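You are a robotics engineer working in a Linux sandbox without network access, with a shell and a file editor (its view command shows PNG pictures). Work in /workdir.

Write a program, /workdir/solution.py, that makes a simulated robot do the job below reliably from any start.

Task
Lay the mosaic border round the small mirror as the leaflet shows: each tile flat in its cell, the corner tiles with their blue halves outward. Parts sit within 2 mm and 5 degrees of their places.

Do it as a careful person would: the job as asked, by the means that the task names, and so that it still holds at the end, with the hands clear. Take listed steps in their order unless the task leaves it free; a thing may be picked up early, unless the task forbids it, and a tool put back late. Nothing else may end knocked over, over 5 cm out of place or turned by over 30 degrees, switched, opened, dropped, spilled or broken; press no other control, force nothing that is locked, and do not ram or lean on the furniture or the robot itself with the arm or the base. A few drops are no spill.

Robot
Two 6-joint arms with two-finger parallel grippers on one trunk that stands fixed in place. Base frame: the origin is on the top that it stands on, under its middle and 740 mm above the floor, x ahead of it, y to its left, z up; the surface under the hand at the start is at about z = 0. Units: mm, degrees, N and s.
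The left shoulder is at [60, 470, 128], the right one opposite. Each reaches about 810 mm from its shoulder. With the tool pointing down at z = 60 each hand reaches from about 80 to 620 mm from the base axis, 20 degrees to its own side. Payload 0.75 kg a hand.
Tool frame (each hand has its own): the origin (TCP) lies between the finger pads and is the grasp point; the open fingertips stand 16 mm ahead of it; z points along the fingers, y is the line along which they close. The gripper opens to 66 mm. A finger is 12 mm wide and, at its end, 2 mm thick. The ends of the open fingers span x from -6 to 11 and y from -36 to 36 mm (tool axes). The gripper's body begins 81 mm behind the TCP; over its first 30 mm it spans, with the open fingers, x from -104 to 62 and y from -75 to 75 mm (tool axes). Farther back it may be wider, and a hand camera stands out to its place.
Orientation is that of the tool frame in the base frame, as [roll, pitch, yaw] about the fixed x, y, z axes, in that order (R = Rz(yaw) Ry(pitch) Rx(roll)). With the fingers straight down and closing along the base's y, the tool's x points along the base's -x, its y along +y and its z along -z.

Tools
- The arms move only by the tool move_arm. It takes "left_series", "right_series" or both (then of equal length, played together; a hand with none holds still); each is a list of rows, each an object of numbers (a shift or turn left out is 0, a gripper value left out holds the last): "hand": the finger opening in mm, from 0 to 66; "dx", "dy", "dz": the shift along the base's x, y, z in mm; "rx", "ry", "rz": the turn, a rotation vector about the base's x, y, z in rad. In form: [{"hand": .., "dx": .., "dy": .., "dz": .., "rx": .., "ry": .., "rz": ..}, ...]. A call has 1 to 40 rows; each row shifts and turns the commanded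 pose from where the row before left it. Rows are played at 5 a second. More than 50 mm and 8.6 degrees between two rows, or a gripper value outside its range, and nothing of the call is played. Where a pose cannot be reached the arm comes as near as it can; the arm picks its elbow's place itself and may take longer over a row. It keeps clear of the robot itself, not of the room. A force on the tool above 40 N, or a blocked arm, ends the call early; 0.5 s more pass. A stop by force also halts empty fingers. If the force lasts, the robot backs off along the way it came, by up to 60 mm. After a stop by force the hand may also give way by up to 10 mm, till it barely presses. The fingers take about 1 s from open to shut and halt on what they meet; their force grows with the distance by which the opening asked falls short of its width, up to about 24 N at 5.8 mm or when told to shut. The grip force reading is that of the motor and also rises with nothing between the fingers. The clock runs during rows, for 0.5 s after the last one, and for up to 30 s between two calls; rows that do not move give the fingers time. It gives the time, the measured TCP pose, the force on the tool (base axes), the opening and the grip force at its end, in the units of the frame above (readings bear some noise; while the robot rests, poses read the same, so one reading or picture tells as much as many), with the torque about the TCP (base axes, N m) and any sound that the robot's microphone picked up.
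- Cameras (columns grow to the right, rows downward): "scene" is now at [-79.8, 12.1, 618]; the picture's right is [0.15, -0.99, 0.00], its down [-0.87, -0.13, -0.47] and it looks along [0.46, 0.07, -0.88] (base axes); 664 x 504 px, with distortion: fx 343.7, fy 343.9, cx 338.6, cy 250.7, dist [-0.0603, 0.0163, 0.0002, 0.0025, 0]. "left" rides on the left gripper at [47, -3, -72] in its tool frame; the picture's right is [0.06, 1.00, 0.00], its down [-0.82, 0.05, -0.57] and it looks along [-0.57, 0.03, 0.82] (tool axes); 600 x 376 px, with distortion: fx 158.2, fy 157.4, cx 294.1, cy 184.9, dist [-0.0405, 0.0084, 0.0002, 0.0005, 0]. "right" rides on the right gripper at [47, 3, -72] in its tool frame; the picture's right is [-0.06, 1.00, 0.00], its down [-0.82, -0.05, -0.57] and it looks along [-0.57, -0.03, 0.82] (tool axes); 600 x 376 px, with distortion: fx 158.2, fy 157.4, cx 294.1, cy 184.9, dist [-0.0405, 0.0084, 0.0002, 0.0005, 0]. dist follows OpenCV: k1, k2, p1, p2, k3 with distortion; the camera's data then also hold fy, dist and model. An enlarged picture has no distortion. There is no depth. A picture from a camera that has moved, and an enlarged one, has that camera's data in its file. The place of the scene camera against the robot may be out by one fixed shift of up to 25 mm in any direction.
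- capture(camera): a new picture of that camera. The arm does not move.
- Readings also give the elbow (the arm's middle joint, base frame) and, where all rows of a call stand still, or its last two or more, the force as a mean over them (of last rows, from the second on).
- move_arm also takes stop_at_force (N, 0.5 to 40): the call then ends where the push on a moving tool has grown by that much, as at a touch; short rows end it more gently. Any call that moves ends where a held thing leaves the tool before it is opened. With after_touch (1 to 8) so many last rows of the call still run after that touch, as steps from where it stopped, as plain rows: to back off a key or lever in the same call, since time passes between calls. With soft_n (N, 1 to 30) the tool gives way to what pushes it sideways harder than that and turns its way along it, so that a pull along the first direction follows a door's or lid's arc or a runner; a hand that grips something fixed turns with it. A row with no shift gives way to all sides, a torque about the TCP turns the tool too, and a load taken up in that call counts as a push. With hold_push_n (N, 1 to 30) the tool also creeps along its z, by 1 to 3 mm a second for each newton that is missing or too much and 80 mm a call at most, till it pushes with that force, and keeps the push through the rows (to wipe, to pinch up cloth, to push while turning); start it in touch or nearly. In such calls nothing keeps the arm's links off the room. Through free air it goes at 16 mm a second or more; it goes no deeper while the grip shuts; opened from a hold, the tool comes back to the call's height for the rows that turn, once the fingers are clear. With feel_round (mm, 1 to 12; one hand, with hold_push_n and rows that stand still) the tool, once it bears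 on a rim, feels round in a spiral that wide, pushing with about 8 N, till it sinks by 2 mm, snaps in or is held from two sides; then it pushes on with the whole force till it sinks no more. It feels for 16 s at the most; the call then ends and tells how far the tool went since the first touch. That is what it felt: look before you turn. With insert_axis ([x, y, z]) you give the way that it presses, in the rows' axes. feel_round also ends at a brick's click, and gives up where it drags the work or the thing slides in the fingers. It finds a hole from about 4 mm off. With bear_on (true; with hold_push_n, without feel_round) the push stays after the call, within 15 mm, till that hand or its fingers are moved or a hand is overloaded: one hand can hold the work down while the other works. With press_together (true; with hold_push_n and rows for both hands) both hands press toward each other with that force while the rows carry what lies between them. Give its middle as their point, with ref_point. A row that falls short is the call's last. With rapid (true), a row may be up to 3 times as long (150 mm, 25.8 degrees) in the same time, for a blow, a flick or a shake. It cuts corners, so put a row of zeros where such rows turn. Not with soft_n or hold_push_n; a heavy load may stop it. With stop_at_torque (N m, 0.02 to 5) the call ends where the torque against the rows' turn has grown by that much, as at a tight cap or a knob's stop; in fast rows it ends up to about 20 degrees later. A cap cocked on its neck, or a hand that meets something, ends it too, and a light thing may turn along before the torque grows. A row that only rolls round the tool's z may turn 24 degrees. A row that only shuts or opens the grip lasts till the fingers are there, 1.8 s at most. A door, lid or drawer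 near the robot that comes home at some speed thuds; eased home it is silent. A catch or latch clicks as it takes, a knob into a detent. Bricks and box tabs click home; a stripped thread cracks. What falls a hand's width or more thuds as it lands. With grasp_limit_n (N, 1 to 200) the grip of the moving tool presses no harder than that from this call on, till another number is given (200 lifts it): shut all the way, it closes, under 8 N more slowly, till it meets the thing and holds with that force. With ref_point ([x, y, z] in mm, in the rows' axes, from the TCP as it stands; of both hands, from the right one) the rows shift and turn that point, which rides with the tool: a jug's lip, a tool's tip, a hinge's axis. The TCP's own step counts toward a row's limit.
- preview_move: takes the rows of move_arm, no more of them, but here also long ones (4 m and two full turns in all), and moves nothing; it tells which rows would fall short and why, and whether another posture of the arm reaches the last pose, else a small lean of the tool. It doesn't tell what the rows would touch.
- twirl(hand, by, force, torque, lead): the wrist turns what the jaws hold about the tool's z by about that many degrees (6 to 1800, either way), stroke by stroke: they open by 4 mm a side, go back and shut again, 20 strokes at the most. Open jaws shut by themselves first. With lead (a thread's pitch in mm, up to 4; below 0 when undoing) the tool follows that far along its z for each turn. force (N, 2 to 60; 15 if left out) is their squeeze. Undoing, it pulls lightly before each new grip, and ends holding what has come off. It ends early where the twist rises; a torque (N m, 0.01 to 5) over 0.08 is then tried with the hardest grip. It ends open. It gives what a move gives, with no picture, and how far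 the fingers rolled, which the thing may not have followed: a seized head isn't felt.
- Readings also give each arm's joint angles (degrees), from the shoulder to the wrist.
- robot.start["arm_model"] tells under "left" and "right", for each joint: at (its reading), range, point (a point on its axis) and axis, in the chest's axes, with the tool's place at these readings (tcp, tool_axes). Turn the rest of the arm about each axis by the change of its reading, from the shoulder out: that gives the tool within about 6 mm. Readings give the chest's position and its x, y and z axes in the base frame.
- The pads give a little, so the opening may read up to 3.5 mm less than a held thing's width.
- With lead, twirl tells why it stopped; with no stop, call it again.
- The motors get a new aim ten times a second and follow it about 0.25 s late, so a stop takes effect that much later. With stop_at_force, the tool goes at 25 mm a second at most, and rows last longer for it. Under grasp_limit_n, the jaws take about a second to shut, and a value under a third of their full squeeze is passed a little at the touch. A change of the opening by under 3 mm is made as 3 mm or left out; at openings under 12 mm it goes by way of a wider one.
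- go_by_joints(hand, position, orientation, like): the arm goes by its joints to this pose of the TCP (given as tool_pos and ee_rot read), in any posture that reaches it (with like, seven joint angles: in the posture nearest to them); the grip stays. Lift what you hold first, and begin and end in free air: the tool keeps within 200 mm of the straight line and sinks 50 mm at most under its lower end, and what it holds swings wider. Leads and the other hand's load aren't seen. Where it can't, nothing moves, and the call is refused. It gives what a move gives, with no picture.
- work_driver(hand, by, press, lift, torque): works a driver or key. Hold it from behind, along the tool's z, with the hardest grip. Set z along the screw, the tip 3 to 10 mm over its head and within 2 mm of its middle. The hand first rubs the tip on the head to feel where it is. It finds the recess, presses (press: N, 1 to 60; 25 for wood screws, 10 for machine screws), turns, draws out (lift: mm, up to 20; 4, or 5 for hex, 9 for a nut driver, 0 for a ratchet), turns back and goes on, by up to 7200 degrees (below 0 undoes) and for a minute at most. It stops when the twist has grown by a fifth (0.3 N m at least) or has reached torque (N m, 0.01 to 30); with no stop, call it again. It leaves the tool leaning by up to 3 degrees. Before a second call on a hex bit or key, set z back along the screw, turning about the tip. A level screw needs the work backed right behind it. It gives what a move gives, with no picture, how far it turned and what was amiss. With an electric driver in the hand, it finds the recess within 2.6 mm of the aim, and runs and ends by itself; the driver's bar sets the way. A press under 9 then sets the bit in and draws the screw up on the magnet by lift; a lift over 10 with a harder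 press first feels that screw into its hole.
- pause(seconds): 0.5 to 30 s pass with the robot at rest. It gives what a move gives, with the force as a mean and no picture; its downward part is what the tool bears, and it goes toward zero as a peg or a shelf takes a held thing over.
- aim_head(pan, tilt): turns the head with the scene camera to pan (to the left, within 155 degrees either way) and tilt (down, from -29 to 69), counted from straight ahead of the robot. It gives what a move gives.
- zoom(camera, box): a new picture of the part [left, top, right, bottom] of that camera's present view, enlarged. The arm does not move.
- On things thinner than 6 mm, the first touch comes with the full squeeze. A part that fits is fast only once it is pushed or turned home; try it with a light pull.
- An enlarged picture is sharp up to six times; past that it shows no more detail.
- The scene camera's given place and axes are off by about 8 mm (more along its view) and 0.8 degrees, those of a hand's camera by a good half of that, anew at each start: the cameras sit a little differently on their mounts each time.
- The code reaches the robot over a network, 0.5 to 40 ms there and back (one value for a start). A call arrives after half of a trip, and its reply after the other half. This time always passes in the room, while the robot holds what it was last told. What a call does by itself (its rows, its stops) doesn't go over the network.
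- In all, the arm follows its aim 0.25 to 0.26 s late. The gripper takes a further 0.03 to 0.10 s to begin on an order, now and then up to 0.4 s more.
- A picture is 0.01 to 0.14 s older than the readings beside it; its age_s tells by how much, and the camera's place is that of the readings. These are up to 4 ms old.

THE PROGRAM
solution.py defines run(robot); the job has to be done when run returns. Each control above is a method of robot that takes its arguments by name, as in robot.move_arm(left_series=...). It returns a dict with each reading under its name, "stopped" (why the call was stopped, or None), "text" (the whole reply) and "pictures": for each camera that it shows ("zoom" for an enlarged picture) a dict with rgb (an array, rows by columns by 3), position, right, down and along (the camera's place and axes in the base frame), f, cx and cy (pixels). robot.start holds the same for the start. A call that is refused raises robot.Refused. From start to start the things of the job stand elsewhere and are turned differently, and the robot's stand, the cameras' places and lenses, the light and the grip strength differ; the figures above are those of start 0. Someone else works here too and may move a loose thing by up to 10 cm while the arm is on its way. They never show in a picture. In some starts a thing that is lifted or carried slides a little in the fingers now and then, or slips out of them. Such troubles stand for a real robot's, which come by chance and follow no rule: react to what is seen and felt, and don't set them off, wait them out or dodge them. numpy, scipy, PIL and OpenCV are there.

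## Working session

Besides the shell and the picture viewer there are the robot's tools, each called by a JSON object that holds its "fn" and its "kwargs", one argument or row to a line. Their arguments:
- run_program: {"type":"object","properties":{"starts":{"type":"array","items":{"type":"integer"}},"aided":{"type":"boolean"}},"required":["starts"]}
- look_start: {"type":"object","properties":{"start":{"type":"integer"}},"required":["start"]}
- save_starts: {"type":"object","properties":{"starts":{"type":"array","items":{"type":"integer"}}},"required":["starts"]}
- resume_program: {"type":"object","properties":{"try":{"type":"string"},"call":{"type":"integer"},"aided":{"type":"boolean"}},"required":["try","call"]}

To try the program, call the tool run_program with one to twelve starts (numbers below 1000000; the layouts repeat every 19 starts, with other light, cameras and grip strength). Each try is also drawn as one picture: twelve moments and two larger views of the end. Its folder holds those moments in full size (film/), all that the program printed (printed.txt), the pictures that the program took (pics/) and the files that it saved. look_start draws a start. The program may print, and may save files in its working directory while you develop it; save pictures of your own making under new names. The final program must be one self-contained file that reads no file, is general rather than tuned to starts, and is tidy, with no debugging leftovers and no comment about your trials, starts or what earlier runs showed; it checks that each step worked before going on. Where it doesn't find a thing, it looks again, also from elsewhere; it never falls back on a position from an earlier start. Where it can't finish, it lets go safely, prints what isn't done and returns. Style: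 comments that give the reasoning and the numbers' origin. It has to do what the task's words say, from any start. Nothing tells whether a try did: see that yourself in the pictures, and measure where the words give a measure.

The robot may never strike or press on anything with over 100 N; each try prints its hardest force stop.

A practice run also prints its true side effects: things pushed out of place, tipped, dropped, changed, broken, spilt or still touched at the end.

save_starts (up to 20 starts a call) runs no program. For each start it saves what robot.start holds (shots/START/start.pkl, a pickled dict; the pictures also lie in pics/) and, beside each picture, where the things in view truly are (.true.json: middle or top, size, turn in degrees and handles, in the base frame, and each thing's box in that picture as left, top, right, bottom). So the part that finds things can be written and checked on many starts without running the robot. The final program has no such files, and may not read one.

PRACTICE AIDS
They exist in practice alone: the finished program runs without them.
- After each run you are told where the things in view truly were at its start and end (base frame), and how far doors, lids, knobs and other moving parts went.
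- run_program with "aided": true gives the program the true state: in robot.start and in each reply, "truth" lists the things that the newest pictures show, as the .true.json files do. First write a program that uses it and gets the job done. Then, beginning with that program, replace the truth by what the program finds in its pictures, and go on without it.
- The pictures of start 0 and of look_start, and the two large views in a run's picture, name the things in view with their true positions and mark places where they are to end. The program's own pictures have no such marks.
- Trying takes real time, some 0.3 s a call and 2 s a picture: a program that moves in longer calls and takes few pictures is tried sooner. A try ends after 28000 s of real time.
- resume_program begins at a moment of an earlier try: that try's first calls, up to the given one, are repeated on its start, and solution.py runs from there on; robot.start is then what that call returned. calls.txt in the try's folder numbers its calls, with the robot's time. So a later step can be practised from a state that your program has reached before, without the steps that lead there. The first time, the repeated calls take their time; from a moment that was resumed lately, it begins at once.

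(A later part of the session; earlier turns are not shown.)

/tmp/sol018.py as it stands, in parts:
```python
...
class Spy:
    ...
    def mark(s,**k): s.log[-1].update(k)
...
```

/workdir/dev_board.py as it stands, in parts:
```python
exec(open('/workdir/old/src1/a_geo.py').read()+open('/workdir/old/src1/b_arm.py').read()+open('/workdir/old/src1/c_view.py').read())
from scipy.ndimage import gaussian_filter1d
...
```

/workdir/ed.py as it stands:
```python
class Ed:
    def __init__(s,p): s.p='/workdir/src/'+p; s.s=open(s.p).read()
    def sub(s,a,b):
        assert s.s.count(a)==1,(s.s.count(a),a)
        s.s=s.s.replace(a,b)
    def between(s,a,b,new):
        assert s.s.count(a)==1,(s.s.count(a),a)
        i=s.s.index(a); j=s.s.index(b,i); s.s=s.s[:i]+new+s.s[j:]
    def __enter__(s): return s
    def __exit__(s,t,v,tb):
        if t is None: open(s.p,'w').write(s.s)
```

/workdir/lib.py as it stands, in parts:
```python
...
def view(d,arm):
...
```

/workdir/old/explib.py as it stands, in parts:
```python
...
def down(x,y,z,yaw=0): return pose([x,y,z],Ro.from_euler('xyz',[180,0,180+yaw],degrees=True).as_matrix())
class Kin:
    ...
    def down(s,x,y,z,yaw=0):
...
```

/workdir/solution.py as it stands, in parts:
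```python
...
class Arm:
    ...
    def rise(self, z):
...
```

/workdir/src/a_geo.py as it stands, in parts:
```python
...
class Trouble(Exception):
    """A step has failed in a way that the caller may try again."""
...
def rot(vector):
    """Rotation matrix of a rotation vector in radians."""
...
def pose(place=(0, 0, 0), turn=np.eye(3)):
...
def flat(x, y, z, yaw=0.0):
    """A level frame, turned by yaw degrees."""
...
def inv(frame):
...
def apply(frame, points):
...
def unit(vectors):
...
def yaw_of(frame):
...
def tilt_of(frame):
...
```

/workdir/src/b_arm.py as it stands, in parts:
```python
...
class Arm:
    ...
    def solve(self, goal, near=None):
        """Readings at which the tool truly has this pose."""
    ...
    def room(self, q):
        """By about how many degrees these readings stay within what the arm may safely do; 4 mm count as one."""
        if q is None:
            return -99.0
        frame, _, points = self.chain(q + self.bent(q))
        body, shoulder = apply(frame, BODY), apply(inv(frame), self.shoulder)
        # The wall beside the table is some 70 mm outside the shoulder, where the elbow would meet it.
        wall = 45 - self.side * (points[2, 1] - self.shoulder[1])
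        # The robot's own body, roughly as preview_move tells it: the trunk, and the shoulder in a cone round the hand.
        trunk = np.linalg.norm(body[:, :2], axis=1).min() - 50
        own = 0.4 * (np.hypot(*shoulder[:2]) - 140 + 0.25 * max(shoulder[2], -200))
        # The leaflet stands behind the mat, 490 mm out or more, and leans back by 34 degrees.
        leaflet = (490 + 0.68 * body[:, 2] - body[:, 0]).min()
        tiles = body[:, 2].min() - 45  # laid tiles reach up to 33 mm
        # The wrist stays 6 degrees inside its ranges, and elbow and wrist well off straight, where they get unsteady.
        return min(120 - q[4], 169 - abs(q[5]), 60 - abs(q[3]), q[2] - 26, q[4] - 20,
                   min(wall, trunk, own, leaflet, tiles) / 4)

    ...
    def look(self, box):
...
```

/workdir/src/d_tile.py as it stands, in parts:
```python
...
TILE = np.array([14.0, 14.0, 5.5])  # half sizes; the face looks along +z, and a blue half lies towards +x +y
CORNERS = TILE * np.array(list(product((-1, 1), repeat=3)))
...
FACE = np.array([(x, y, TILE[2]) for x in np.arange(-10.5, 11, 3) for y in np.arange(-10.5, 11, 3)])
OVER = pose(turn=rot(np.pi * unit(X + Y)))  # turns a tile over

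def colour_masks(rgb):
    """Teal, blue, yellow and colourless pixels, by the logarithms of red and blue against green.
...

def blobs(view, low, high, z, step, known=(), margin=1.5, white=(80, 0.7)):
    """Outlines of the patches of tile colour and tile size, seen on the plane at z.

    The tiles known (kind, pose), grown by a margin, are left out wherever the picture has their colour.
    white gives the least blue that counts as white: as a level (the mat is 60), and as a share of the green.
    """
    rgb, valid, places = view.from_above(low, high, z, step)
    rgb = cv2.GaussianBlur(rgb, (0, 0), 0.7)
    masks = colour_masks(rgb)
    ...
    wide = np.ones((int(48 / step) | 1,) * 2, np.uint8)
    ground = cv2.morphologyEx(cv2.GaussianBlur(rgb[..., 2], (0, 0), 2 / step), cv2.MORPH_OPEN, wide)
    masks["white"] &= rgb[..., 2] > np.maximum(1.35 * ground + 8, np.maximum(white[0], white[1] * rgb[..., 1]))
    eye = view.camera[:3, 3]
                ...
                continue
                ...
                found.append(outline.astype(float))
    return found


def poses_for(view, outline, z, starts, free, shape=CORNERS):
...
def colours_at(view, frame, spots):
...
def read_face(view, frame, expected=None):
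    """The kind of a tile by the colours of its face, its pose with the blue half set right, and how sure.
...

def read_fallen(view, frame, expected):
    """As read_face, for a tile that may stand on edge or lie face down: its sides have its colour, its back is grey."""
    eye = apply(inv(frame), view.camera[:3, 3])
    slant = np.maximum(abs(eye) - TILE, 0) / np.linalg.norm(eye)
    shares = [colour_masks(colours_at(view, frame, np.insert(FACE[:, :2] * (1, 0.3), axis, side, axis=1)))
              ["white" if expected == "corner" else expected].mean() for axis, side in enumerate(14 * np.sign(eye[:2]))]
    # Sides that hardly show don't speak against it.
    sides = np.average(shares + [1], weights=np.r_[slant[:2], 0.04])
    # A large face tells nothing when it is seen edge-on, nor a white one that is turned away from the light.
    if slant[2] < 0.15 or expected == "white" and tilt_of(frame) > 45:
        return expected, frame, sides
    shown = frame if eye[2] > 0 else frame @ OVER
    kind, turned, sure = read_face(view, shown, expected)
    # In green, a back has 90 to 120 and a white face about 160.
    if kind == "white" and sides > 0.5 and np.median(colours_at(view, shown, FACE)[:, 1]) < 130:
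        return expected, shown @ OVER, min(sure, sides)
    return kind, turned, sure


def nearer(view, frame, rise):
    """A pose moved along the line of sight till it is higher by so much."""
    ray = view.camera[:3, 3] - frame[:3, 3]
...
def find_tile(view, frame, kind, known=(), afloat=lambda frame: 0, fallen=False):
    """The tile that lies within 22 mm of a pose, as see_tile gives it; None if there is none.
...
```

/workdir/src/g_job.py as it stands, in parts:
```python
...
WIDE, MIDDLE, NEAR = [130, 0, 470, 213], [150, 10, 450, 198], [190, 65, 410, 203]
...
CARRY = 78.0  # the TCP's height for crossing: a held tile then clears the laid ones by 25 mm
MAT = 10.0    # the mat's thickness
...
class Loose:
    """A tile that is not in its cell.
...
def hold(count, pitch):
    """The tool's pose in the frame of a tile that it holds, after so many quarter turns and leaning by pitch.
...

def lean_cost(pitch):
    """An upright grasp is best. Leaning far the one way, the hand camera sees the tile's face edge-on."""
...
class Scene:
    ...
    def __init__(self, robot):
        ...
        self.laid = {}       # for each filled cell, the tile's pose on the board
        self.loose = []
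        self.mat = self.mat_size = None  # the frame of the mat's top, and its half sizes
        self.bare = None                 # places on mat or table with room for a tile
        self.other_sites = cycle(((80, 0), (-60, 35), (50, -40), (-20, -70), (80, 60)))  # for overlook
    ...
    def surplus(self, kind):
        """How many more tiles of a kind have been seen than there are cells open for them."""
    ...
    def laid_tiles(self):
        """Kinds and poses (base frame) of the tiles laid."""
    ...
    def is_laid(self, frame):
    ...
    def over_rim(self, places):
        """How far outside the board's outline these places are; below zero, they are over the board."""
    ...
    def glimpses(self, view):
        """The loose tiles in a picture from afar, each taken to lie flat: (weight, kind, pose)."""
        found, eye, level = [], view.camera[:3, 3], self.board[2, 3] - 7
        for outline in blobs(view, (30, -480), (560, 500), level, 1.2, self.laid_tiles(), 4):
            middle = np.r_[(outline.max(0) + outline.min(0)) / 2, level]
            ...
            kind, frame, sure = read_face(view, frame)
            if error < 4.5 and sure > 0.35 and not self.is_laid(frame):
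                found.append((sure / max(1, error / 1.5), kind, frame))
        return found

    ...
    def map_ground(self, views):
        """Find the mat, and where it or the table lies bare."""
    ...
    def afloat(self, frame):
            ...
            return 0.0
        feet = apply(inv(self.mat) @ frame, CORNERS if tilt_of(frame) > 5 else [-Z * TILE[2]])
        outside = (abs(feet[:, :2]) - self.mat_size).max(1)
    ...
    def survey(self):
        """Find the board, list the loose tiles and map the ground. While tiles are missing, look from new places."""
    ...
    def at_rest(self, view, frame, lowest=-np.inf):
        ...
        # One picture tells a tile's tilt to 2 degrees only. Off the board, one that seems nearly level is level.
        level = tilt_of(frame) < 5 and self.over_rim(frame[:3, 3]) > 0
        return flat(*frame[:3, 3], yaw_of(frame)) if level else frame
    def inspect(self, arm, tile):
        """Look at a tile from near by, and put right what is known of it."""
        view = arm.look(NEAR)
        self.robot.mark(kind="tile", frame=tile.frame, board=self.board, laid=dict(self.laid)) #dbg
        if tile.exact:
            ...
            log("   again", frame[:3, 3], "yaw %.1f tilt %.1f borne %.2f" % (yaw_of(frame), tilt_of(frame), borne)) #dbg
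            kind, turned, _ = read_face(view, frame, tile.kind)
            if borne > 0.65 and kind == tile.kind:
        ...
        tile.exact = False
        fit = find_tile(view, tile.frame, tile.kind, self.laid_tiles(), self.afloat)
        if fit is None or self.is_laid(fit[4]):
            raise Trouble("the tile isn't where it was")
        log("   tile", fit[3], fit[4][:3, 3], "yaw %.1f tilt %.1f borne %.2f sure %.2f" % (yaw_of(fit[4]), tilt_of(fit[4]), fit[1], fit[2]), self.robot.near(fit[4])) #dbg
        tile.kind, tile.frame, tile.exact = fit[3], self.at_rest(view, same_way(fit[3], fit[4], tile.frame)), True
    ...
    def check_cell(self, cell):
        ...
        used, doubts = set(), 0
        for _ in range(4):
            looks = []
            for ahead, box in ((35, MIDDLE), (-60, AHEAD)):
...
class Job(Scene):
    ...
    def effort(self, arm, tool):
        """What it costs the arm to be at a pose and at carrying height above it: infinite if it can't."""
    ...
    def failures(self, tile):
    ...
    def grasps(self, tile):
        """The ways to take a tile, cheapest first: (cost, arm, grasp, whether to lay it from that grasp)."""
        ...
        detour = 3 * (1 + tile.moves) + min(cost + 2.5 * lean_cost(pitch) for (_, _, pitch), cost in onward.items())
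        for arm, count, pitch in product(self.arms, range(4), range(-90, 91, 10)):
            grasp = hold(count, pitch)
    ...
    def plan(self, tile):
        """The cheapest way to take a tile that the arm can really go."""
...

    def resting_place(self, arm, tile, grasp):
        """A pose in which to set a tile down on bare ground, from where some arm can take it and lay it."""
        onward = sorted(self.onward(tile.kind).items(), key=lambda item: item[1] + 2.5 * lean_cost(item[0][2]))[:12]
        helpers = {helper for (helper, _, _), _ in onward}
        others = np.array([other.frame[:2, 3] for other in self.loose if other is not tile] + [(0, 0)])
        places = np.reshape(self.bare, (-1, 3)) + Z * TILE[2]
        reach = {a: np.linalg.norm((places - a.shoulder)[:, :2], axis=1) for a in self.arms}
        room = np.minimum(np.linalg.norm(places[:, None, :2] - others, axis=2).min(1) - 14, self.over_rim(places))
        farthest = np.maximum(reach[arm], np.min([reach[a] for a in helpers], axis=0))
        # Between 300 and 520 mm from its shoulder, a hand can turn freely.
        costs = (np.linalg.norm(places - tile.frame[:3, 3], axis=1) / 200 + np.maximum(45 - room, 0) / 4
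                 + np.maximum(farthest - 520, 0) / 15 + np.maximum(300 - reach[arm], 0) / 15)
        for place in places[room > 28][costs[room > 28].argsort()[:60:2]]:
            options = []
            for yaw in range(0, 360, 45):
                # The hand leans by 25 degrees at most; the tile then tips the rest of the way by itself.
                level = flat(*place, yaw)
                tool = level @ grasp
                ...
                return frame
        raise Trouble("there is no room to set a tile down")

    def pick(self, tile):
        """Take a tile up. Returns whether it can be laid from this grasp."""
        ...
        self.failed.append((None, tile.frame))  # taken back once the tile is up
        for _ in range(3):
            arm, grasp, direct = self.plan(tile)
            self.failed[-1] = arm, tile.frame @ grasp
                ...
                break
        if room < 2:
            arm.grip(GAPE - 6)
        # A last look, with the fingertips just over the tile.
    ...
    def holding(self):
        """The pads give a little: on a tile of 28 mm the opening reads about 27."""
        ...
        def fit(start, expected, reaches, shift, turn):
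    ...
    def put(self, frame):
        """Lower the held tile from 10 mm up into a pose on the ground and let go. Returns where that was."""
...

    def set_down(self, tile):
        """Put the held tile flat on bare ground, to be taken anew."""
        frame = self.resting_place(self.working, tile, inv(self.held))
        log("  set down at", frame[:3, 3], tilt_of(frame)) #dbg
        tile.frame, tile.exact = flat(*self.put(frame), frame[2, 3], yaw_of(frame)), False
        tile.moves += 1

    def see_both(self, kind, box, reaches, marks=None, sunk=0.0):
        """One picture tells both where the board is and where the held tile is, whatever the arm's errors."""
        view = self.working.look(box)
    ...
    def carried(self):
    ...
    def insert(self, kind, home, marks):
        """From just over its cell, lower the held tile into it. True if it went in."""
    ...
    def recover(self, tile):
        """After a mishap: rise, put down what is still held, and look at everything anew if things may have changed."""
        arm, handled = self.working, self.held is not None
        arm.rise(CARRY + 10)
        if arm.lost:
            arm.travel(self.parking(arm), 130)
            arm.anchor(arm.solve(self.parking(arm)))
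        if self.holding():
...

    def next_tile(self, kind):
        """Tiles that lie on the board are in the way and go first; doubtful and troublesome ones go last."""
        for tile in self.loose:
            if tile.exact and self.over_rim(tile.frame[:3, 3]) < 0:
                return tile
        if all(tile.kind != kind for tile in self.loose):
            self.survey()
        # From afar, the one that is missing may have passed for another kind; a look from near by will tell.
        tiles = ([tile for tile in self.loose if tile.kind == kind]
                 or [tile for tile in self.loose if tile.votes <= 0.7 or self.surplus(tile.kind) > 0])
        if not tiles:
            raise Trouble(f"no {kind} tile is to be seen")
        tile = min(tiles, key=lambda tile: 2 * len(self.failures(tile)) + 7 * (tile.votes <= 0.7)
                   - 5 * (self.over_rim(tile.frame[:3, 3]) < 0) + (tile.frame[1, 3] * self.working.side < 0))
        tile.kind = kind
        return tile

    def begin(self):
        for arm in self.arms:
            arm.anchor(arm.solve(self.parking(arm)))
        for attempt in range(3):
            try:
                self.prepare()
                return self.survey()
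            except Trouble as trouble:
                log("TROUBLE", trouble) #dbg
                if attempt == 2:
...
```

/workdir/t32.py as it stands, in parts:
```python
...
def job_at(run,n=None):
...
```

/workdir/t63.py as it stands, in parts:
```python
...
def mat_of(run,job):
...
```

```bash
cd /workdir && cat > /tmp/e1.py <<'E'
from ed import Ed
with Ed('d_tile.py') as e:
    e.between('''    # In green, a back has''','''    return kind, turned, sure''','''    # In green, a back has 90 to 120 and a white face about 160.
    rgb = colours_at(view, shown, FACE)
    grey = colour_masks(rgb)["white"].mean() > 0.4 and np.median(rgb[:, 1]) < 130
    print('      rf',kind,np.median(rgb,0),np.round(shares,2),slant,'%.2f'%sides) if VERB else 0 #dbg
    if grey and sides > 0.5 and (kind != expected or kind == "white"):
        return expected, shown @ OVER, sides
''')
    e.sub('OVER = pose(','VERB=0 #dbg\nOVER = pose(')
with Ed('g_job.py') as e:
    e.sub('''CORNERS if tilt_of(frame) > 5 else [-Z * TILE[2]])''','''CORNERS if tilt_of(frame) > 5 else [-frame[2, :3] * TILE[2]])''')
E
PYTHONPATH=.:$PYTHONPATH python3 /tmp/e1.py; python3 t63.py | cut -c1-200; cat > /tmp/t.py <<'E'
from t63 import *
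import lib
lib.VERB=1
run='025_start61';rb,job=job_at(run,599);mat_of(run,job)
d=[d for d in rb.Z if d['n']==877][0]
v=view(d,job.arms[d['hand']=='right']);job.board=d['board'];job.laid=d['laid']
find_tile(v,d['frame'],'teal',job.laid_tiles(),job.afloat,True)
E
PYTHONPATH=.:$PYTHONPATH python3 /tmp/t.py | head -8
```

```text
025_start1902 1225 corner (246, 119) prior [241.54 112.14  16.31] -> ('36.7 b0.94 s0.84 corner', array([239.42, 118.87,  24.91]), array([-0.33,  0.95,  0.  ]))
025_start1902 1271 corner (246, 119) prior [241.43 112.42  16.24] -> ('28.6 b0.79 s1.00 corner', array([238.97, 119.65,  24.31]), array([-0.33,  0.94, -0.03]))
025_start57 640 teal (372, 125) prior [368.59 124.8   14.33] -> ('32.7 b0.97 s1.00 teal', array([368.88, 125.37,  13.67]), array([ 0.01,  0.  , -1.  ]))
025_start57 730 teal (372, 125) prior [368.27 122.92  14.31] -> ('31.1 b0.93 s1.00 teal', array([369.73, 125.95,  13.45]), array([-0., -0., -1.]))
025_start57 1094 teal (372, 125) prior [368.89 124.81  14.14] -> ('31.6 b0.94 s1.00 teal', array([370.19, 125.08,  13.39]), array([-0.01, -0.01, -1.  ]))
025_start57 594 teal (414, 182) prior [411.98 180.76  14.34] -> ('30.3 b0.92 s1.00 teal', array([411.96, 182.55,  13.54]), array([-0.  , -0.01, -1.  ]))
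025_start57 822 teal (414, 182) prior [411.62 181.24  14.37] -> ('28.3 b0.96 s0.58 teal', array([412.03, 181.3 ,  13.69]), array([ 0.  ,  0.01, -1.  ]))
025_start57 1048 teal (414, 182) prior [411.43 181.53  14.25] -> ('30.0 b0.96 s0.75 teal', array([411.81, 181.08,  14.24]), array([-0.  ,  0.01, -1.  ]))
025_start57 1366 teal (414, 182) prior [411.25 181.03  14.58] -> ('28.9 b0.88 s1.00 teal', array([411.73, 183.16,  13.83]), array([ 0.  ,  0.01, -1.  ]))
025_start61 877 teal (202, 74) prior [201.74  74.46  15.06] -> ('29.4 b0.87 s1.00 white', array([201.39,  76.7 ,   2.38]), array([-0.,  0.,  1.]))
025_start61 1012 teal (202, 74) prior [201.77  74.69  15.23] -> ('29.7 b0.88 s1.00 white', array([201.19,  78.59,   3.79]), array([ 0.01, -0.  ,  1.  ]))
025_start65 485 teal (346, -100) prior [344.19 -91.31  14.23] -> ('20.6 b0.62 s1.00 teal', array([342.85, -97.33,  21.38]), array([ 0.19, -0.98, -0.03]))
025_start65 489 teal (346, -100) prior [344.19 -91.31  14.23] -> ('31.3 b0.94 s1.00 teal', array([342.66, -96.42,  22.43]), array([ 0.13, -0.99,  0.  ]))
025_start65 493 teal (346, -100) prior [342.66 -96.45  22.05] -> ('23.2 b0.68 s1.00 teal', array([342.65, -98.71,  21.09]), array([ 0.13, -0.99,  0.02]))
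025_start65 526 teal (346, -100) prior [343.13 -92.39  14.06] -> ('31.8 b0.95 s1.00 teal', array([343.  , -96.48,  22.16]), array([ 0.13, -0.99, -0.  ]))
025_start65 529 teal (346, -100) prior [342.96 -96.37  21.09] -> ('21.6 b0.64 s1.00 teal', array([342.91, -99.46,  20.46]), array([ 0.13, -0.99,  0.03]))
025_start65 534 teal (346, -100) prior [342.96 -96.37  21.09] -> ('26.7 b0.80 s0.99 teal', array([341.9 , -97.63,  21.99]), array([ 0.03, -1.  , -0.02]))
      rf white [99.66 99.1  94.87] [0.61 0.  ] [0.19 0.   0.93] 0.68
      rf white [97.96 97.68 93.57] [0.27 0.  ] [0.19 0.   0.92] 0.40
      rf white [121.51 119.21 112.18] [0. 0.] [0.   0.86 0.22] 0.04
      rf white [124.92 122.55 115.35] [0. 0.] [0.   0.88 0.21] 0.04
      rf white [119.76 120.2  112.27] [0. 0.] [0.   0.86 0.2 ] 0.04
      rf white [124.71 122.3  115.  ] [0. 0.] [0.   0.86 0.22] 0.04
      rf white [99.25 98.99 94.24] [0.02 0.  ] [0.18 0.   0.92] 0.19
      rf white [98.01 97.76 93.63] [0.23 0.  ] [0.19 0.   0.92] 0.37
```

View /tmp/a.png

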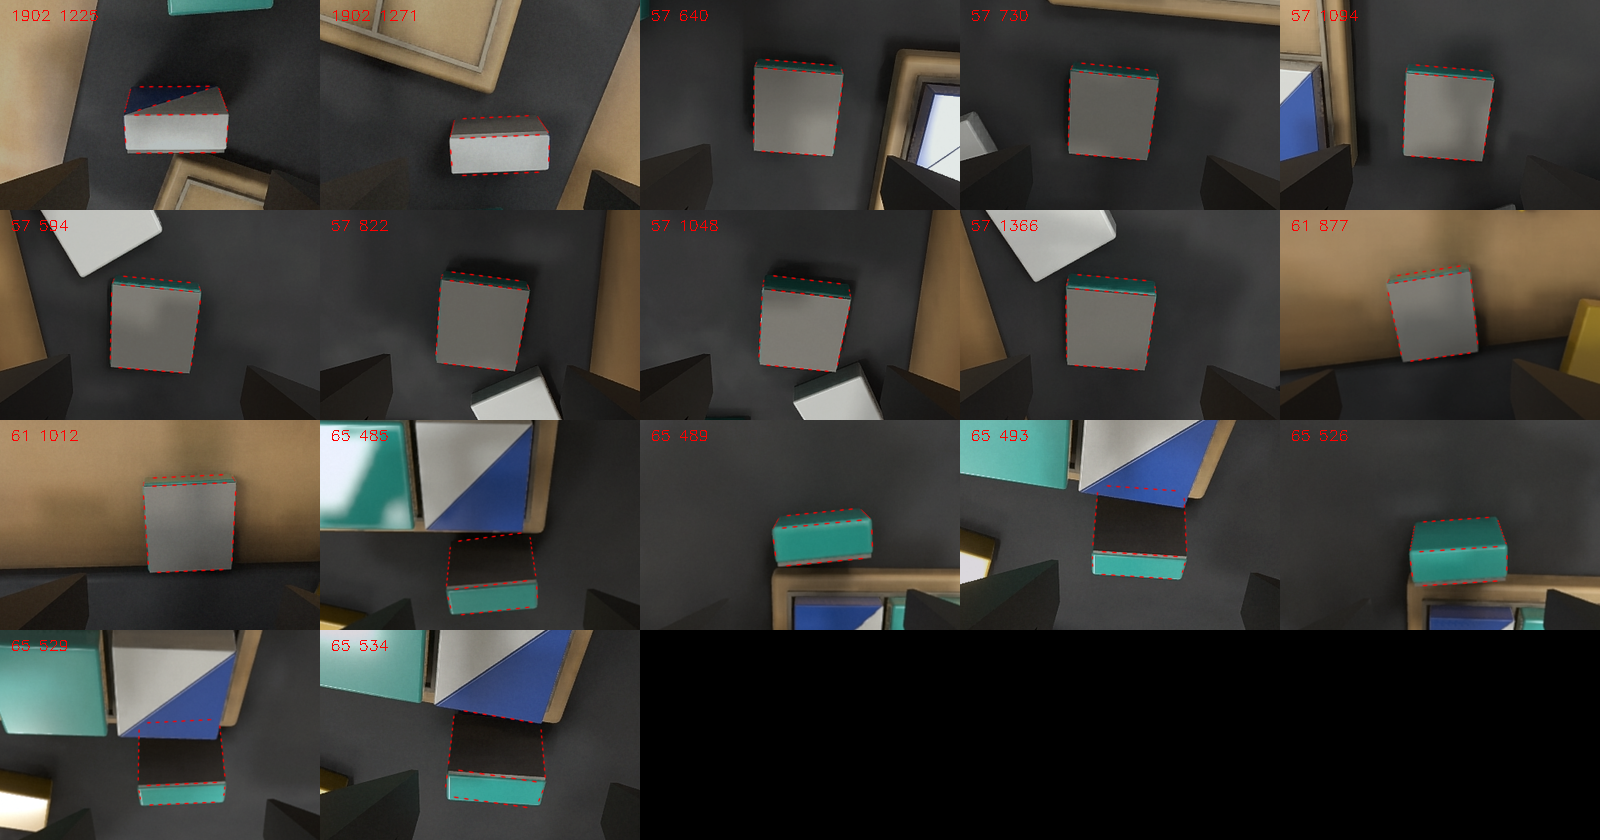

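```bash
cd /workdir && cat > /tmp/e1.py <<'E'
from ed import Ed
with Ed('d_tile.py') as e:
    e.sub('VERB=0 #dbg\n','')
    e.between('''def read_fallen(''','''def nearer(''','''def read_fallen(view, frame, expected):
    """As read_face, for a tile that may stand on edge or lie face down. Its sides have its colour, its back is grey."""
    eye = apply(inv(frame), view.camera[:3, 3])
    slant = (abs(eye) - TILE) / np.linalg.norm(eye)
    axis = slant[:2].argmax()
    spots = np.insert(FACE[:, :2] * (1, 0.3), axis, TILE[axis] * np.sign(eye[axis]), axis=1)
    side = colour_masks(colours_at(view, frame, spots))["white" if expected == "corner" else expected].mean()
    # A large face tells nothing when it is seen edge-on. Nor does a white one that is turned away from the light.
    if slant[2] < 0.15 or expected == "white" and tilt_of(frame) > 45:
        return expected, frame, side
    shown = frame if eye[2] > 0 else frame @ OVER
    kind, turned, sure = read_face(view, shown, expected)
    # In green, a back has 90 to 120 and a white face about 160. A side may hardly show, or mirror the ground in part.
    rgb = colours_at(view, shown, FACE)
    grey = colour_masks(rgb)["white"].mean() * (np.median(rgb[:, 1]) < 130)
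    if grey > 0.5 and (side > 0.1 or slant[axis] < 0.12) and (kind != expected or kind == "white"):
        return expected, shown @ OVER, grey
    return kind, turned, sure


''')
    e.sub('''margin=1.5, white=(80, 0.7)):''','''margin=1.5, white=(80, 0.7), contrast=1.35):''')
    e.sub('''np.maximum(1.35 * ground + 8''','''np.maximum(contrast * ground + 8''')
with Ed('g_job.py') as e:
    e.sub('''        self.loose = []
        self.mat =''','''        self.loose = []
        self.fallen = {}     # for each kind, the place where such a tile has last fallen out of the hand
        self.mat =''')
    e.sub('''            if error < 4.5 and sure > 0.35 and not self.is_laid(frame):
                found.append((sure / max(1, error / 1.5), kind, frame))
''','''            if error < 4.5 and sure > 0.35:
                found.append((sure / max(1, error / 1.5), kind, frame))
            elif self.fallen:
                found.append((0.01, kind, frame))  # it may be a tile that stands on edge
''')
    e.sub('''1.2, self.laid_tiles(), 4):''','''1.2, self.laid_tiles(), 4, contrast=CON if self.fallen else 1.35):''')
    e.sub('''        return found

    def list_tiles''','''        return [glimpse for glimpse in found if not self.is_laid(glimpse[2])]

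    def list_tiles''')
    e.sub('''        level = tilt_of(frame) < 5 and self''','''        level = tilt_of(frame) < 5 and frame[2, 2] > 0 and self''')
    e.sub('''        view = arm.look(NEAR)
        self.robot.mark(kind="tile"''','''        view, fallen = arm.look(NEAR), tile.kind in self.fallen
        self.robot.mark(kind="tile"''')
    e.sub('''kind, turned, _ = read_face(view, frame, tile.kind)''','''kind, turned, _ = (read_fallen if fallen else read_face)(view, frame, tile.kind)''')
    e.sub('''self.laid_tiles(), self.afloat)''','''self.laid_tiles(), self.afloat, fallen)''')
    e.sub('''"yaw %.1f tilt %.1f borne %.2f sure %.2f" % (yaw_of(fit[4]), tilt_of(fit[4]), fit[1], fit[2])''','''"yaw %.1f tilt %.1f borne %.2f sure %.2f" % (yaw_of(fit[4]), tilt_of(fit[4]), fit[1], fit[2]), fit[4][:3, 2] if fallen else ""''')
E
PYTHONPATH=.:$PYTHONPATH python3 /tmp/e1.py; python3 t63.py | cut -c1-200 | awk '{print $2,$3,$11,$12,$13,$14,$15,$(NF-3),$(NF-2),$(NF-1),$NF}'; cat > t64.py <<'E'
from t63 import *
import lib
for run,lo,hi,p,kind in (('025_start1902',191,9999,(240,119),'corner'),('025_start57',284,9999,(370,125),'teal'),('025_start61',599,9999,(202,76),'teal'),('025_start65',287,720,(343,-97),'teal'),('025_start65',988,9999,(195,138),'blue')):
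    rb,job=job_at(run,lo);mat_of(run,job);job.fallen={kind:np.r_[p,50]}
    D=[d for d in rb.Z if lo<d['n']<hi and d['kind'] in('survey','find')]
    for con in (1.35,1.1):
      lib.CON=con
      for DD in (D[:7],D[:19]):
        G=[]
        for d in DD:
            job.board=d['board'];job.laid=d['laid'];G+=job.glimpses(view(d,job.arms[d['hand']=='right']))
        job.list_tiles(G)
        doubt=sorted([t for t in job.loose if t.votes<=.7 or np.linalg.norm(t.frame[:2,3]-p)<25],key=lambda t:np.linalg.norm(t.frame[:2,3]-p))
        print(run[9:],kind,con,len(DD),'n',len(doubt),[(t.kind,round(t.votes,2),int(np.linalg.norm(t.frame[:2,3]-p))) for t in doubt[:5]])
E
python3 t64.py
```

```text
1225 corner ('36.7 b0.94 s0.84 corner', array([239.42, array([-0.33, 0.95, 0. ]))
1271 corner ('28.6 b0.79 s1.00 corner', array([238.97, 24.31]), array([-0.33, 0.94, -0.03]))
640 teal ('32.7 b0.97 s1.00 teal', array([368.88, 0. , -1. ]))
730 teal ('31.1 b0.93 s1.00 teal', array([369.73, 13.45]), array([-0., -0., -1.]))
1094 teal ('31.6 b0.94 s1.00 teal', array([370.19, array([-0.01, -0.01, -1. ]))
594 teal ('30.3 b0.92 s1.00 teal', array([411.96, , -0.01, -1. ]))
822 teal ('32.6 b0.96 s1.00 teal', array([412.03, , 0.01, -1. ]))
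1048 teal ('32.6 b0.97 s1.00 teal', array([411.81, , 0.01, -1. ]))
1366 teal ('28.9 b0.88 s1.00 teal', array([411.73, , 0.01, -1. ]))
877 teal ('29.4 b0.87 s1.00 teal', array([201.39, array([ 0., -0., -1.]))
1012 teal ('29.7 b0.88 s1.00 teal', array([201.19, 0. , -1. ]))
485 teal ('20.4 b0.62 s0.98 teal', array([342.85, array([ 0.19, -0.98, -0.03]))
489 teal ('31.3 b0.94 s1.00 teal', array([342.66, 0.13, -0.99, 0. ]))
493 teal ('21.0 b0.68 s0.78 teal', array([342.65, array([ 0.13, -0.99, 0.02]))
526 teal ('31.8 b0.95 s1.00 teal', array([343. 0.13, -0.99, -0. ]))
529 teal ('18.6 b0.64 s0.70 teal', array([342.91, array([ 0.13, -0.99, 0.03]))
534 teal ('26.2 b0.80 s0.95 teal', array([341.94, 0.03, -1. , -0.02]))
1902 corner 1.35 7 n 11 [('white', 0.03, 3), ('yellow', 0.01, 96), ('yellow', 0.01, 125), ('yellow', 0.01, 152), ('white', 0.01, 169)]
1902 corner 1.35 19 n 12 [('white', 0.08, 3), ('yellow', 0.01, 90), ('yellow', 0.01, 96), ('white', 0.01, 120), ('yellow', 0.02, 125)]
1902 corner 1.1 7 n 14 [('white', 0.03, 3), ('white', np.float64(0.21), 40), ('white', 0.01, 67), ('white', 0.02, 69), ('yellow', 0.03, 96)]
1902 corner 1.1 19 n 32 [('white', 0.06, 3), ('white', np.float64(0.24), 40), ('white', 0.02, 62), ('white', 0.03, 67), ('white', 0.04, 69)]
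57 teal 1.35 7 n 7 [('white', np.float64(3.08), 1), ('white', np.float64(0.48), 156), ('white', 0.01, 178), ('white', np.float64(0.39), 200), ('yellow', 0.01, 351)]
57 teal 1.35 19 n 8 [('white', np.float64(6.15), 1), ('white', np.float64(0.48), 156), ('white', 0.01, 178), ('white', np.float64(0.4), 200), ('yellow', 0.01, 351)]
57 teal 1.1 7 n 11 [('white', np.float64(3.08), 1), ('white', 0.01, 57), ('white', 0.01, 77), ('white', np.float64(0.43), 132), ('white', 0.01, 157)]
57 teal 1.1 19 n 15 [('white', np.float64(6.15), 1), ('white', 0.01, 57), ('white', 0.02, 77), ('white', np.float64(0.37), 146), ('white', 0.01, 154)]
61 teal 1.35 7 n 7 [('white', np.float64(1.11), 1), ('white', np.float64(0.58), 106), ('white', 0.01, 140), ('white', 0.01, 178), ('white', np.float64(0.61), 182)]
61 teal 1.35 19 n 10 [('white', np.float64(1.11), 1), ('white', 0.01, 89), ('white', np.float64(0.58), 106), ('white', np.float64(0.26), 111), ('white', 0.01, 140)]
61 teal 1.1 7 n 8 [('white', np.float64(1.77), 4), ('white', 0.01, 64), ('white', 0.02, 81), ('white', 0.02, 100), ('white', np.float64(0.62), 194)]
61 teal 1.1 19 n 14 [('white', np.float64(3.44), 4), ('white', 0.01, 64), ('white', 0.01, 77), ('white', np.float64(0.45), 87), ('white', np.float64(0.66), 100)]
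65 teal 1.35 7 n 7 [('teal', np.float64(0.41), 4), ('teal', 0.01, 18), ('white', np.float64(0.56), 143), ('yellow', 0.01, 201), ('yellow', 0.01, 202)]
65 teal 1.35 19 n 11 [('teal', np.float64(2.1), 6), ('teal', 0.02, 18), ('white', 0.01, 157), ('white', 0.01, 188), ('teal', 0.01, 191)]
65 teal 1.1 7 n 13 [('teal', np.float64(0.41), 4), ('teal', 0.01, 18), ('white', 0.01, 69), ('white', np.float64(0.17), 110), ('white', 0.01, 170)]
65 teal 1.1 19 n 19 [('teal', np.float64(2.1), 6), ('teal', 0.02, 18), ('white', 0.01, 69), ('white', 0.01, 74), ('white', np.float64(0.36), 110)]
65 blue 1.35 7 n 9 [('corner', 0.02, 3), ('white', 0.01, 112), ('white', np.float64(0.67), 130), ('white', np.float64(0.38), 186), ('white', 0.02, 224)]
65 blue 1.35 19 n 11 [('corner', 0.06, 3), ('white', 0.02, 112), ('white', np.float64(0.67), 130), ('white', np.float64(0.38), 186), ('white', 0.03, 224)]
65 blue 1.1 7 n 12 [('blue', 0.02, 3), ('white', 0.01, 37), ('white', np.float64(0.58), 85), ('white', 0.01, 125), ('white', 0.01, 160)]
65 blue 1.1 19 n 13 [('corner', 0.06, 17), ('white', 0.01, 37), ('white', np.float64(0.59), 85), ('white', 0.02, 125), ('white', 0.01, 160)]
```

```bash
cd /workdir && cat > /tmp/e1.py <<'E'
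from ed import Ed
with Ed('d_tile.py') as e:
    e.sub(''', contrast=1.35):''','''):''')
    e.sub('''contrast * ground''','''1.35 * ground''')
with Ed('g_job.py') as e:
    e.sub(''', 4, contrast=CON if self.fallen else 1.35):''',''', 4):''')
    e.sub('''range(-90, 91, 10)):''','''range(-180, 91, 10)):''')
    e.between('''    def resting_place(''','''        others = np.array''','''    def resting_place(self, arm, tile, grasp):
        """Where on bare ground to set a tile down, so that some arm can take it on from there.

        Gives the pose in which to let it go, and the one in which it comes to rest.
        """
        # The hand leans by 25 degrees at most; the tile then tips the rest of the way by itself.
        turn, most = np.eye(4), 25
        onward = sorted(self.onward(tile.kind).items(), key=lambda item: item[1] + 2.5 * lean_cost(item[0][2]))[:12]
        # One that is held by its back is first stood on edge, which takes 69 degrees of tilt: 30 come from the grasp,
        # and on the camera's side the hand can lean by 46 more.
        if grasp[2, 2] > 0:
            turn, most = pose(turn=rot(grasp[:3, 1] * np.pi / 2)), 46
            onward = [(way, 0) for way in product(self.arms, range(4), (60, 70))]
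        helpers = {helper for (helper, _, _), _ in onward}
''')
    e.between('''                # The hand leans by 25 degrees at most; the tile then tips the rest of the way by itself.
                level''','''        raise Trouble("there is no room''','''                rested = flat(*place, yaw) @ turn
                tool = rested @ grasp
                lean = unit(np.cross(tool[:3, 2], -Z)) * np.radians(max(tilt_of(tool) - most, 0))
                frame = pose(place, rot(lean) @ rested[:3, :3])
                frame[2, 3] += place[2] - TILE[2] - apply(frame, CORNERS)[:, 2].min()
                rested[2, 3] += place[2] - TILE[2] - apply(rested, CORNERS)[:, 2].min()
                cost, camera = self.effort(arm, frame @ grasp), (frame @ grasp @ arm.mount)[:3, 3]
                # Leaning far, the hand has its camera as low as the laid tiles.
                if cost < np.inf and (camera[2] > 60 or self.over_rim(camera) > 25):
                    cost += abs(arm.solve(frame @ grasp)[5] - arm.q[5]) / 200
                    cost += min(rest + lean_cost(pitch) + self.effort(helper, rested @ hold(count, pitch))
                                for (helper, count, pitch), rest in onward)
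                    options.append((cost, frame, rested))
            cost, *frames = min(options, key=lambda option: option[0], default=(np.inf,))
            if cost < np.inf:
                return frames
''')
    e.sub('''        for _ in range(3):
            arm, grasp, direct = self.plan(tile)''','''        for _ in range(4):
            arm, grasp, direct = self.plan(tile)''')
    e.sub('''                break
        if room < 2:''','''                break
        if not tile.exact:
            raise Trouble("the tile looks different from every side")
        if room < 2:''')
    e.between('''    def set_down(''','''    def see_both''','''    def set_down(self, tile):
        """Put the held tile on bare ground, to be taken anew."""
        frame, rested = self.resting_place(self.working, tile, inv(self.held))
        log("  set down at", frame[:3, 3], tilt_of(frame), "tool tilt %.0f" % tilt_of(frame @ inv(self.held))) #dbg
        rested[:2, 3] = self.put(frame)
        tile.frame, tile.exact, tile.votes = rested, False, 3
        tile.moves += 1

''')
    e.sub('''        arm, handled = self.working, self.held is not None
''','''        arm, handled = self.working, self.held is not None
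        if handled and not self.holding():
            self.fallen[tile.kind] = self.carried()[:2, 3]
''')
    e.between('''    def next_tile(''','''    def begin(''','''    def next_tile(self, kind):
        """Tiles that lie on the board are in the way and go first; doubtful and troublesome ones go last."""
        for tile in self.loose:
            if tile.exact and self.over_rim(tile.frame[:3, 3]) < 0:
                return tile
        if all(tile.kind != kind for tile in self.loose):
            self.survey()

        def cost(tile):
            place = tile.frame[:3, 3]
            side = place[1] * self.working.side < 0
            return 2 * len(self.failures(tile)) + side + (7 if tile.votes <= 0.7 else -5 * (self.over_rim(place) < 0))

        # From afar, one that is missing may have passed for another kind; a look from near by will tell.
        doubtful = [tile for tile in self.loose if tile.votes <= 0.7 or self.surplus(tile.kind) > 0]
        if doubtful and kind in self.fallen and self.surplus(kind) < 0:
            tile = min(doubtful, key=lambda tile: np.linalg.norm(tile.frame[:2, 3] - self.fallen[kind])
                       + 25 * len(self.failures(tile)))
        else:
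            tile = min([tile for tile in self.loose if tile.kind == kind] or doubtful, key=cost, default=None)
        if tile is None:
            raise Trouble(f"no {kind} tile is to be seen")
        tile.kind = kind
        return tile

''')
E
PYTHONPATH=.:$PYTHONPATH python3 /tmp/e1.py; cat > t65.py <<'E'
from t63 import *
import time
for run,lo in (('025_start57',284),('025_start65',287)):
    rb,job=job_at(run,lo)
    D=[d for d in rb.Z if lo<d['n'] and d['kind'] in('survey',)][:6]
    V=[view(d,job.arms[d['hand']=='right']) for d in D]
    job.list_tiles(sum((job.glimpses(v) for v in V),[]));job.map_ground(V)
    rng=np.random.default_rng(1)
    for k in range(8):
        while 1:
            x,y,z=job.bare[rng.integers(len(job.bare))]
            if x>150 and x<440:break
        t=Loose('teal',flat(x,y,z+5.5,rng.uniform(0,90))@OVER,3,True);job.loose.append(t);s='';t0=time.time()
        for step in range(5):
            W=job.grasps(t)
            if not W: s+=' NO GRASP';break
            c,arm,g,direct=W[0];job.working=arm;arm.q=arm.solve(t.frame@g)
            s+=' | %s z%.0f n%.0f %s pitch %.0f c%.0f'%(t.frame[:2,3].round(),t.frame[2,3],t.frame[2,2],arm.name[0],np.degrees(np.arccos(-g[2,2])),c)
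            if direct:break
            try: fr,rest=job.resting_place(arm,t,g)
            except Trouble as e: s+=str(e);break
            s+=' rel %.0f'%np.degrees(np.arccos(fr[2,2]))
            if fr[2,2]<-np.cos(np.radians(69)): rest=flat(*fr[:2,3],15.5,0)@OVER
            t.frame=rest;t.moves+=1
        job.loose.remove(t);print(s,'%.0fs'%(time.time()-t0))
E
python3 t65.py
```

```text
  mat [330.   9.] [240. 648.] 0.0 top 9.1
 | [387. 300.] z15 n-1 l pitch 160 c55 rel 114 | [387. 300.] z16 n-1 l pitch 150 c55 rel 104 | [387. 300.] z23 n0 l pitch 60 c17 rel 35 | [387. 300.] z15 n1 l pitch 0 c0 5s
 | [ 378. -258.] z15 n-1 r pitch 160 c55 rel 114 | [ 378. -258.] z16 n-1 r pitch 150 c55 rel 104 | [ 378. -258.] z23 n0 r pitch 60 c17 rel 35 | [ 378. -258.] z15 n1 r pitch 0 c0 5s
 | [ 324. -186.] z15 n-1 r pitch 160 c55 rel 114 | [ 324. -186.] z16 n-1 r pitch 150 c55 rel 104 | [ 324. -186.] z23 n0 r pitch 60 c17 rel 35 | [ 324. -186.] z15 n1 r pitch 0 c0 5s
 | [369. 282.] z15 n-1 l pitch 160 c55 rel 114 | [369. 282.] z16 n-1 l pitch 150 c55 rel 104 | [369. 282.] z23 n0 l pitch 60 c17 rel 35 | [369. 282.] z15 n1 l pitch 0 c0 5s
 | [423.  30.] z15 n-1 l pitch 160 c55 rel 114 | [378. 183.] z16 n-1 l pitch 150 c55 rel 104 | [378. 183.] z23 n0 l pitch 60 c17 rel 35 | [378. 183.] z15 n1 l pitch 0 c0 5s
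 | [270. 282.] z15 n-1 l pitch 160 c55 rel 114 | [279. 264.] z16 n-1 l pitch 150 c55 rel 104 | [279. 264.] z23 n0 l pitch 60 c17 rel 35 | [279. 264.] z15 n1 l pitch 0 c0 5s
 | [171.  48.] z5 n-1 l pitch 160 c55there is no room to set a tile down 2s
 | [279. 174.] z15 n-1 l pitch 160 c55 rel 114 | [279. 174.] z16 n-1 l pitch 150 c55 rel 104 | [279. 174.] z23 n0 l pitch 60 c17 rel 35 | [279. 174.] z15 n1 l pitch 0 c0 5s
  mat [332.  10.] [645. 237.] 90.0 top 8.8
 | [360. 264.] z14 n-1 l pitch 160 c55 rel 114 | [360. 273.] z16 n-1 l pitch 150 c55 rel 104 | [360. 273.] z23 n0 l pitch 60 c17 rel 35 | [360. 273.] z14 n1 l pitch 0 c0 6s
 | [333. 300.] z14 n-1 l pitch 160 c55 rel 114 | [342. 300.] z16 n-1 l pitch 150 c55 rel 104 | [342. 300.] z23 n0 l pitch 60 c17 rel 35 | [342. 300.] z14 n1 l pitch 0 c0 6s
 | [414. -60.] z14 n-1 r pitch 160 c55 rel 114 | [405. -87.] z16 n-1 r pitch 150 c55 rel 104 | [405. -87.] z23 n0 r pitch 60 c17 rel 35 | [405. -87.] z14 n1 r pitch 0 c0 6s
 | [387.  39.] z14 n-1 r pitch 160 c55 rel 114 | [405. -87.] z16 n-1 r pitch 150 c55 rel 104 | [405. -87.] z23 n0 r pitch 60 c17 rel 35 | [405. -87.] z14 n1 r pitch 0 c0 6s
 | [423. -51.] z14 n-1 r pitch 160 c55 rel 114 | [405. -87.] z16 n-1 r pitch 150 c55 rel 104 | [405. -87.] z23 n0 r pitch 60 c17 rel 35 | [405. -87.] z14 n1 r pitch 0 c0 6s
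 | [297. 138.] z14 n-1 l pitch 160 c55 rel 114 | [297. 129.] z16 n-1 l pitch 150 c55 rel 104 | [297. 129.] z23 n0 l pitch 60 c17 rel 35 | [297. 129.] z14 n1 l pitch 0 c0 6s
 | [180. 165.] z4 n-1 l pitch 160 c55 rel 114 | [288. 129.] z16 n-1 l pitch 150 c55 rel 104 | [288. 129.] z23 n0 l pitch 60 c17 rel 35 | [288. 129.] z14 n1 l pitch 0 c0 6s
 | [180. 120.] z4 n-1 l pitch 160 c55 rel 114 | [297. 129.] z16 n-1 l pitch 150 c55 rel 104 | [297. 129.] z23 n0 l pitch 60 c17 rel 35 | [297. 129.] z14 n1 l pitch 0 c0 6s
```

```bash
cd /workdir && cat > /tmp/e1.py <<'E'
from ed import Ed
with Ed('b_arm.py') as e:
    e.sub('body[:, 2].min() - 45 ','body[:, 2].min() - 42 ')
with Ed('g_job.py') as e:
    e.sub('''range(-180, 91, 10)):''','''range(-180, 81, 10)):''')
    e.between('''    def resting_place(''','''    def pick(''','''    def resting_place(self, arm, tile, grasp):
        """Where on bare ground to set a tile down, so that some arm can take it on from there.

        Gives the pose in which to let it go, and the one in which it comes to rest.
        """
        places = np.reshape(self.bare, (-1, 3))
        if grasp[2, 2] < 0.1:
            # The hand leans by 25 degrees at most; the tile then tips the rest of the way by itself.
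            turn, leans = np.eye(4), (25,)
            onward = sorted(self.onward(tile.kind).items(), key=lambda item: item[1] + 2.5 * lean_cost(item[0][2]))[:12]
        else:
            # One that is held by its back is first stood on edge, which takes 69 degrees of tilt. The grasp gives 30,
            # and on the mat the hand can lean by over 40 to its camera's side.
            turn, leans = pose(turn=rot(grasp[:3, 1] * np.pi / 2)), (48, 43)
            onward = [(way, 0) for way in product(self.arms, range(4), (60, 70))]
            places = places[places[:, 2] > self.mat[2, 3] - MAT / 2]
        others = np.array([other.frame[:2, 3] for other in self.loose if other is not tile] + [(0, 0)])
        reach = {a: np.linalg.norm((places - a.shoulder)[:, :2], axis=1) for a in self.arms}
        room = np.minimum(np.linalg.norm(places[:, None, :2] - others, axis=2).min(1) - 14, self.over_rim(places))
        farthest = np.maximum(reach[arm], np.min([reach[a] for a in {way[0] for way, _ in onward}], axis=0))
        # Between 300 and 520 mm from its shoulder, a hand can turn freely.
        costs = (np.linalg.norm(places - tile.frame[:3, 3], axis=1) / 200 + np.maximum(45 - room, 0) / 4
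                 + np.maximum(farthest - 520, 0) / 15 + np.maximum(300 - reach[arm], 0) / 15)
        for place in places[room > 28][costs[room > 28].argsort()[:60:2]]:
            options = []
            for yaw, lean in product(range(0, 360, 45), leans):
                rested = on_ground(flat(0, 0, 0, yaw) @ turn, place)
                tool = rested @ grasp
                tipped = unit(np.cross(tool[:3, 2], -Z)) * np.radians(max(tilt_of(tool) - lean, 0))
                frame = on_ground(pose(turn=rot(tipped)) @ rested, place)
                cost, camera = self.effort(arm, frame @ grasp), (frame @ grasp @ arm.mount)[:3, 3]
                # Leaning far, the hand has its camera nearly as low as the laid tiles.
                if cost < np.inf and (camera[2] > 60 or self.over_rim(camera) > 25):
                    cost += leans[0] - lean + abs(arm.solve(frame @ grasp)[5] - arm.q[5]) / 200
                    cost += min(rest + lean_cost(pitch) + self.effort(helper, rested @ hold(count, pitch))
                                for (helper, count, pitch), rest in onward)
                    options.append((cost, frame, rested))
            cost, *frames = min(options, key=lambda option: option[0], default=(np.inf,))
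            if cost < np.inf:
                return frames
        raise Trouble("there is no room to set a tile down")

''')
    e.sub('''def lean_cost(''','''def on_ground(frame, place):
    """A tile that is turned as in this pose, touching the ground with its middle over a place."""
    return pose(place - Z * (CORNERS @ frame[2, :3]).min(), frame[:3, :3])


def lean_cost(''')
E
PYTHONPATH=.:$PYTHONPATH python3 /tmp/e1.py; python3 t65.py
```

```text
  mat [330.   9.] [240. 648.] 0.0 top 9.1
 | [387. 300.] z15 n-1 l pitch 150 c52 rel 102 | [387. 300.] z23 n0 l pitch 60 c14 rel 35 | [387. 300.] z15 n1 l pitch 0 c0 3s
 | [ 378. -258.] z15 n-1 r pitch 150 c52 rel 102 | [ 378. -258.] z23 n0 r pitch 60 c14 rel 35 | [ 378. -258.] z15 n1 r pitch 0 c0 3s
 | [ 324. -186.] z15 n-1 r pitch 150 c52 rel 102 | [ 324. -186.] z23 n0 r pitch 60 c14 rel 35 | [ 324. -186.] z15 n1 r pitch 0 c0 3s
 | [369. 282.] z15 n-1 l pitch 150 c52 rel 102 | [369. 282.] z23 n0 l pitch 60 c14 rel 35 | [369. 282.] z15 n1 l pitch 0 c0 3s
 | [423.  30.] z15 n-1 l pitch 150 c52 rel 102 | [378. 183.] z23 n0 l pitch 60 c14 rel 35 | [378. 183.] z15 n1 l pitch 0 c0 4s
 | [270. 282.] z15 n-1 l pitch 150 c52 rel 102 | [288. 273.] z23 n0 l pitch 60 c14 rel 35 | [288. 273.] z15 n1 l pitch 0 c0 4s
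 | [171.  48.] z5 n-1 l pitch 160 c55 rel 112 | [243. 147.] z16 n-1 l pitch 150 c54 rel 102 | [243. 147.] z23 n0 l pitch 60 c17 rel 35 | [243. 147.] z15 n1 l pitch 0 c0 5s
 | [279. 174.] z15 n-1 l pitch 150 c52 rel 102 | [279. 174.] z23 n0 l pitch 60 c14 rel 35 | [279. 174.] z15 n1 l pitch 0 c0 3s
  mat [332.  10.] [645. 237.] 90.0 top 8.8
 | [360. 264.] z14 n-1 l pitch 150 c52 rel 102 | [360. 273.] z23 n0 l pitch 60 c14 rel 35 | [360. 273.] z14 n1 l pitch 0 c0 4s
 | [333. 300.] z14 n-1 l pitch 150 c52 rel 102 | [342. 300.] z23 n0 l pitch 60 c14 rel 35 | [342. 300.] z14 n1 l pitch 0 c0 4s
 | [414. -60.] z14 n-1 r pitch 150 c52 rel 102 | [405. -87.] z23 n0 r pitch 60 c14 rel 35 | [405. -87.] z14 n1 r pitch 0 c0 4s
 | [387.  39.] z14 n-1 r pitch 150 c52 rel 102 | [405. -87.] z23 n0 r pitch 60 c14 rel 35 | [405. -87.] z14 n1 r pitch 0 c0 4s
 | [423. -51.] z14 n-1 r pitch 150 c52 rel 102 | [405. -87.] z23 n0 r pitch 60 c14 rel 35 | [405. -87.] z14 n1 r pitch 0 c0 3s
 | [297. 138.] z14 n-1 r pitch 150 c52 rel 102 | [405. -87.] z23 n0 r pitch 60 c14 rel 35 | [405. -87.] z14 n1 r pitch 0 c0 4s
 | [180. 165.] z4 n-1 r pitch 160 c55 rel 112 | [405. -87.] z16 n-1 r pitch 150 c54 rel 102 | [405. -87.] z23 n0 r pitch 60 c17 rel 35 | [405. -87.] z14 n1 r pitch 0 c0 4s
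 | [180. 120.] z4 n-1 l pitch 160 c55 rel 112 | [288. 129.] z16 n-1 l pitch 150 c54 rel 102 | [288. 129.] z23 n0 l pitch 60 c17 rel 35 | [288. 129.] z14 n1 l pitch 0 c0 5s
```

```bash
cd /workdir && cat > /tmp/e1.py <<'E'
from ed import Ed
with Ed('g_job.py') as e:
    e.sub('''        if handled and not self.holding():
            self.fallen[tile.kind] = self.carried()[:2, 3]
        arm.rise(CARRY + 10)
''','''        arm.rise(CARRY + 10)
        if handled and not self.holding():
            self.fallen[tile.kind] = self.carried()[:2, 3]
''')
E
PYTHONPATH=.:$PYTHONPATH python3 /tmp/e1.py; cat src/[a-y]_*.py > solution.py; python3 -m py_compile solution.py
```

```text
(no output)
```

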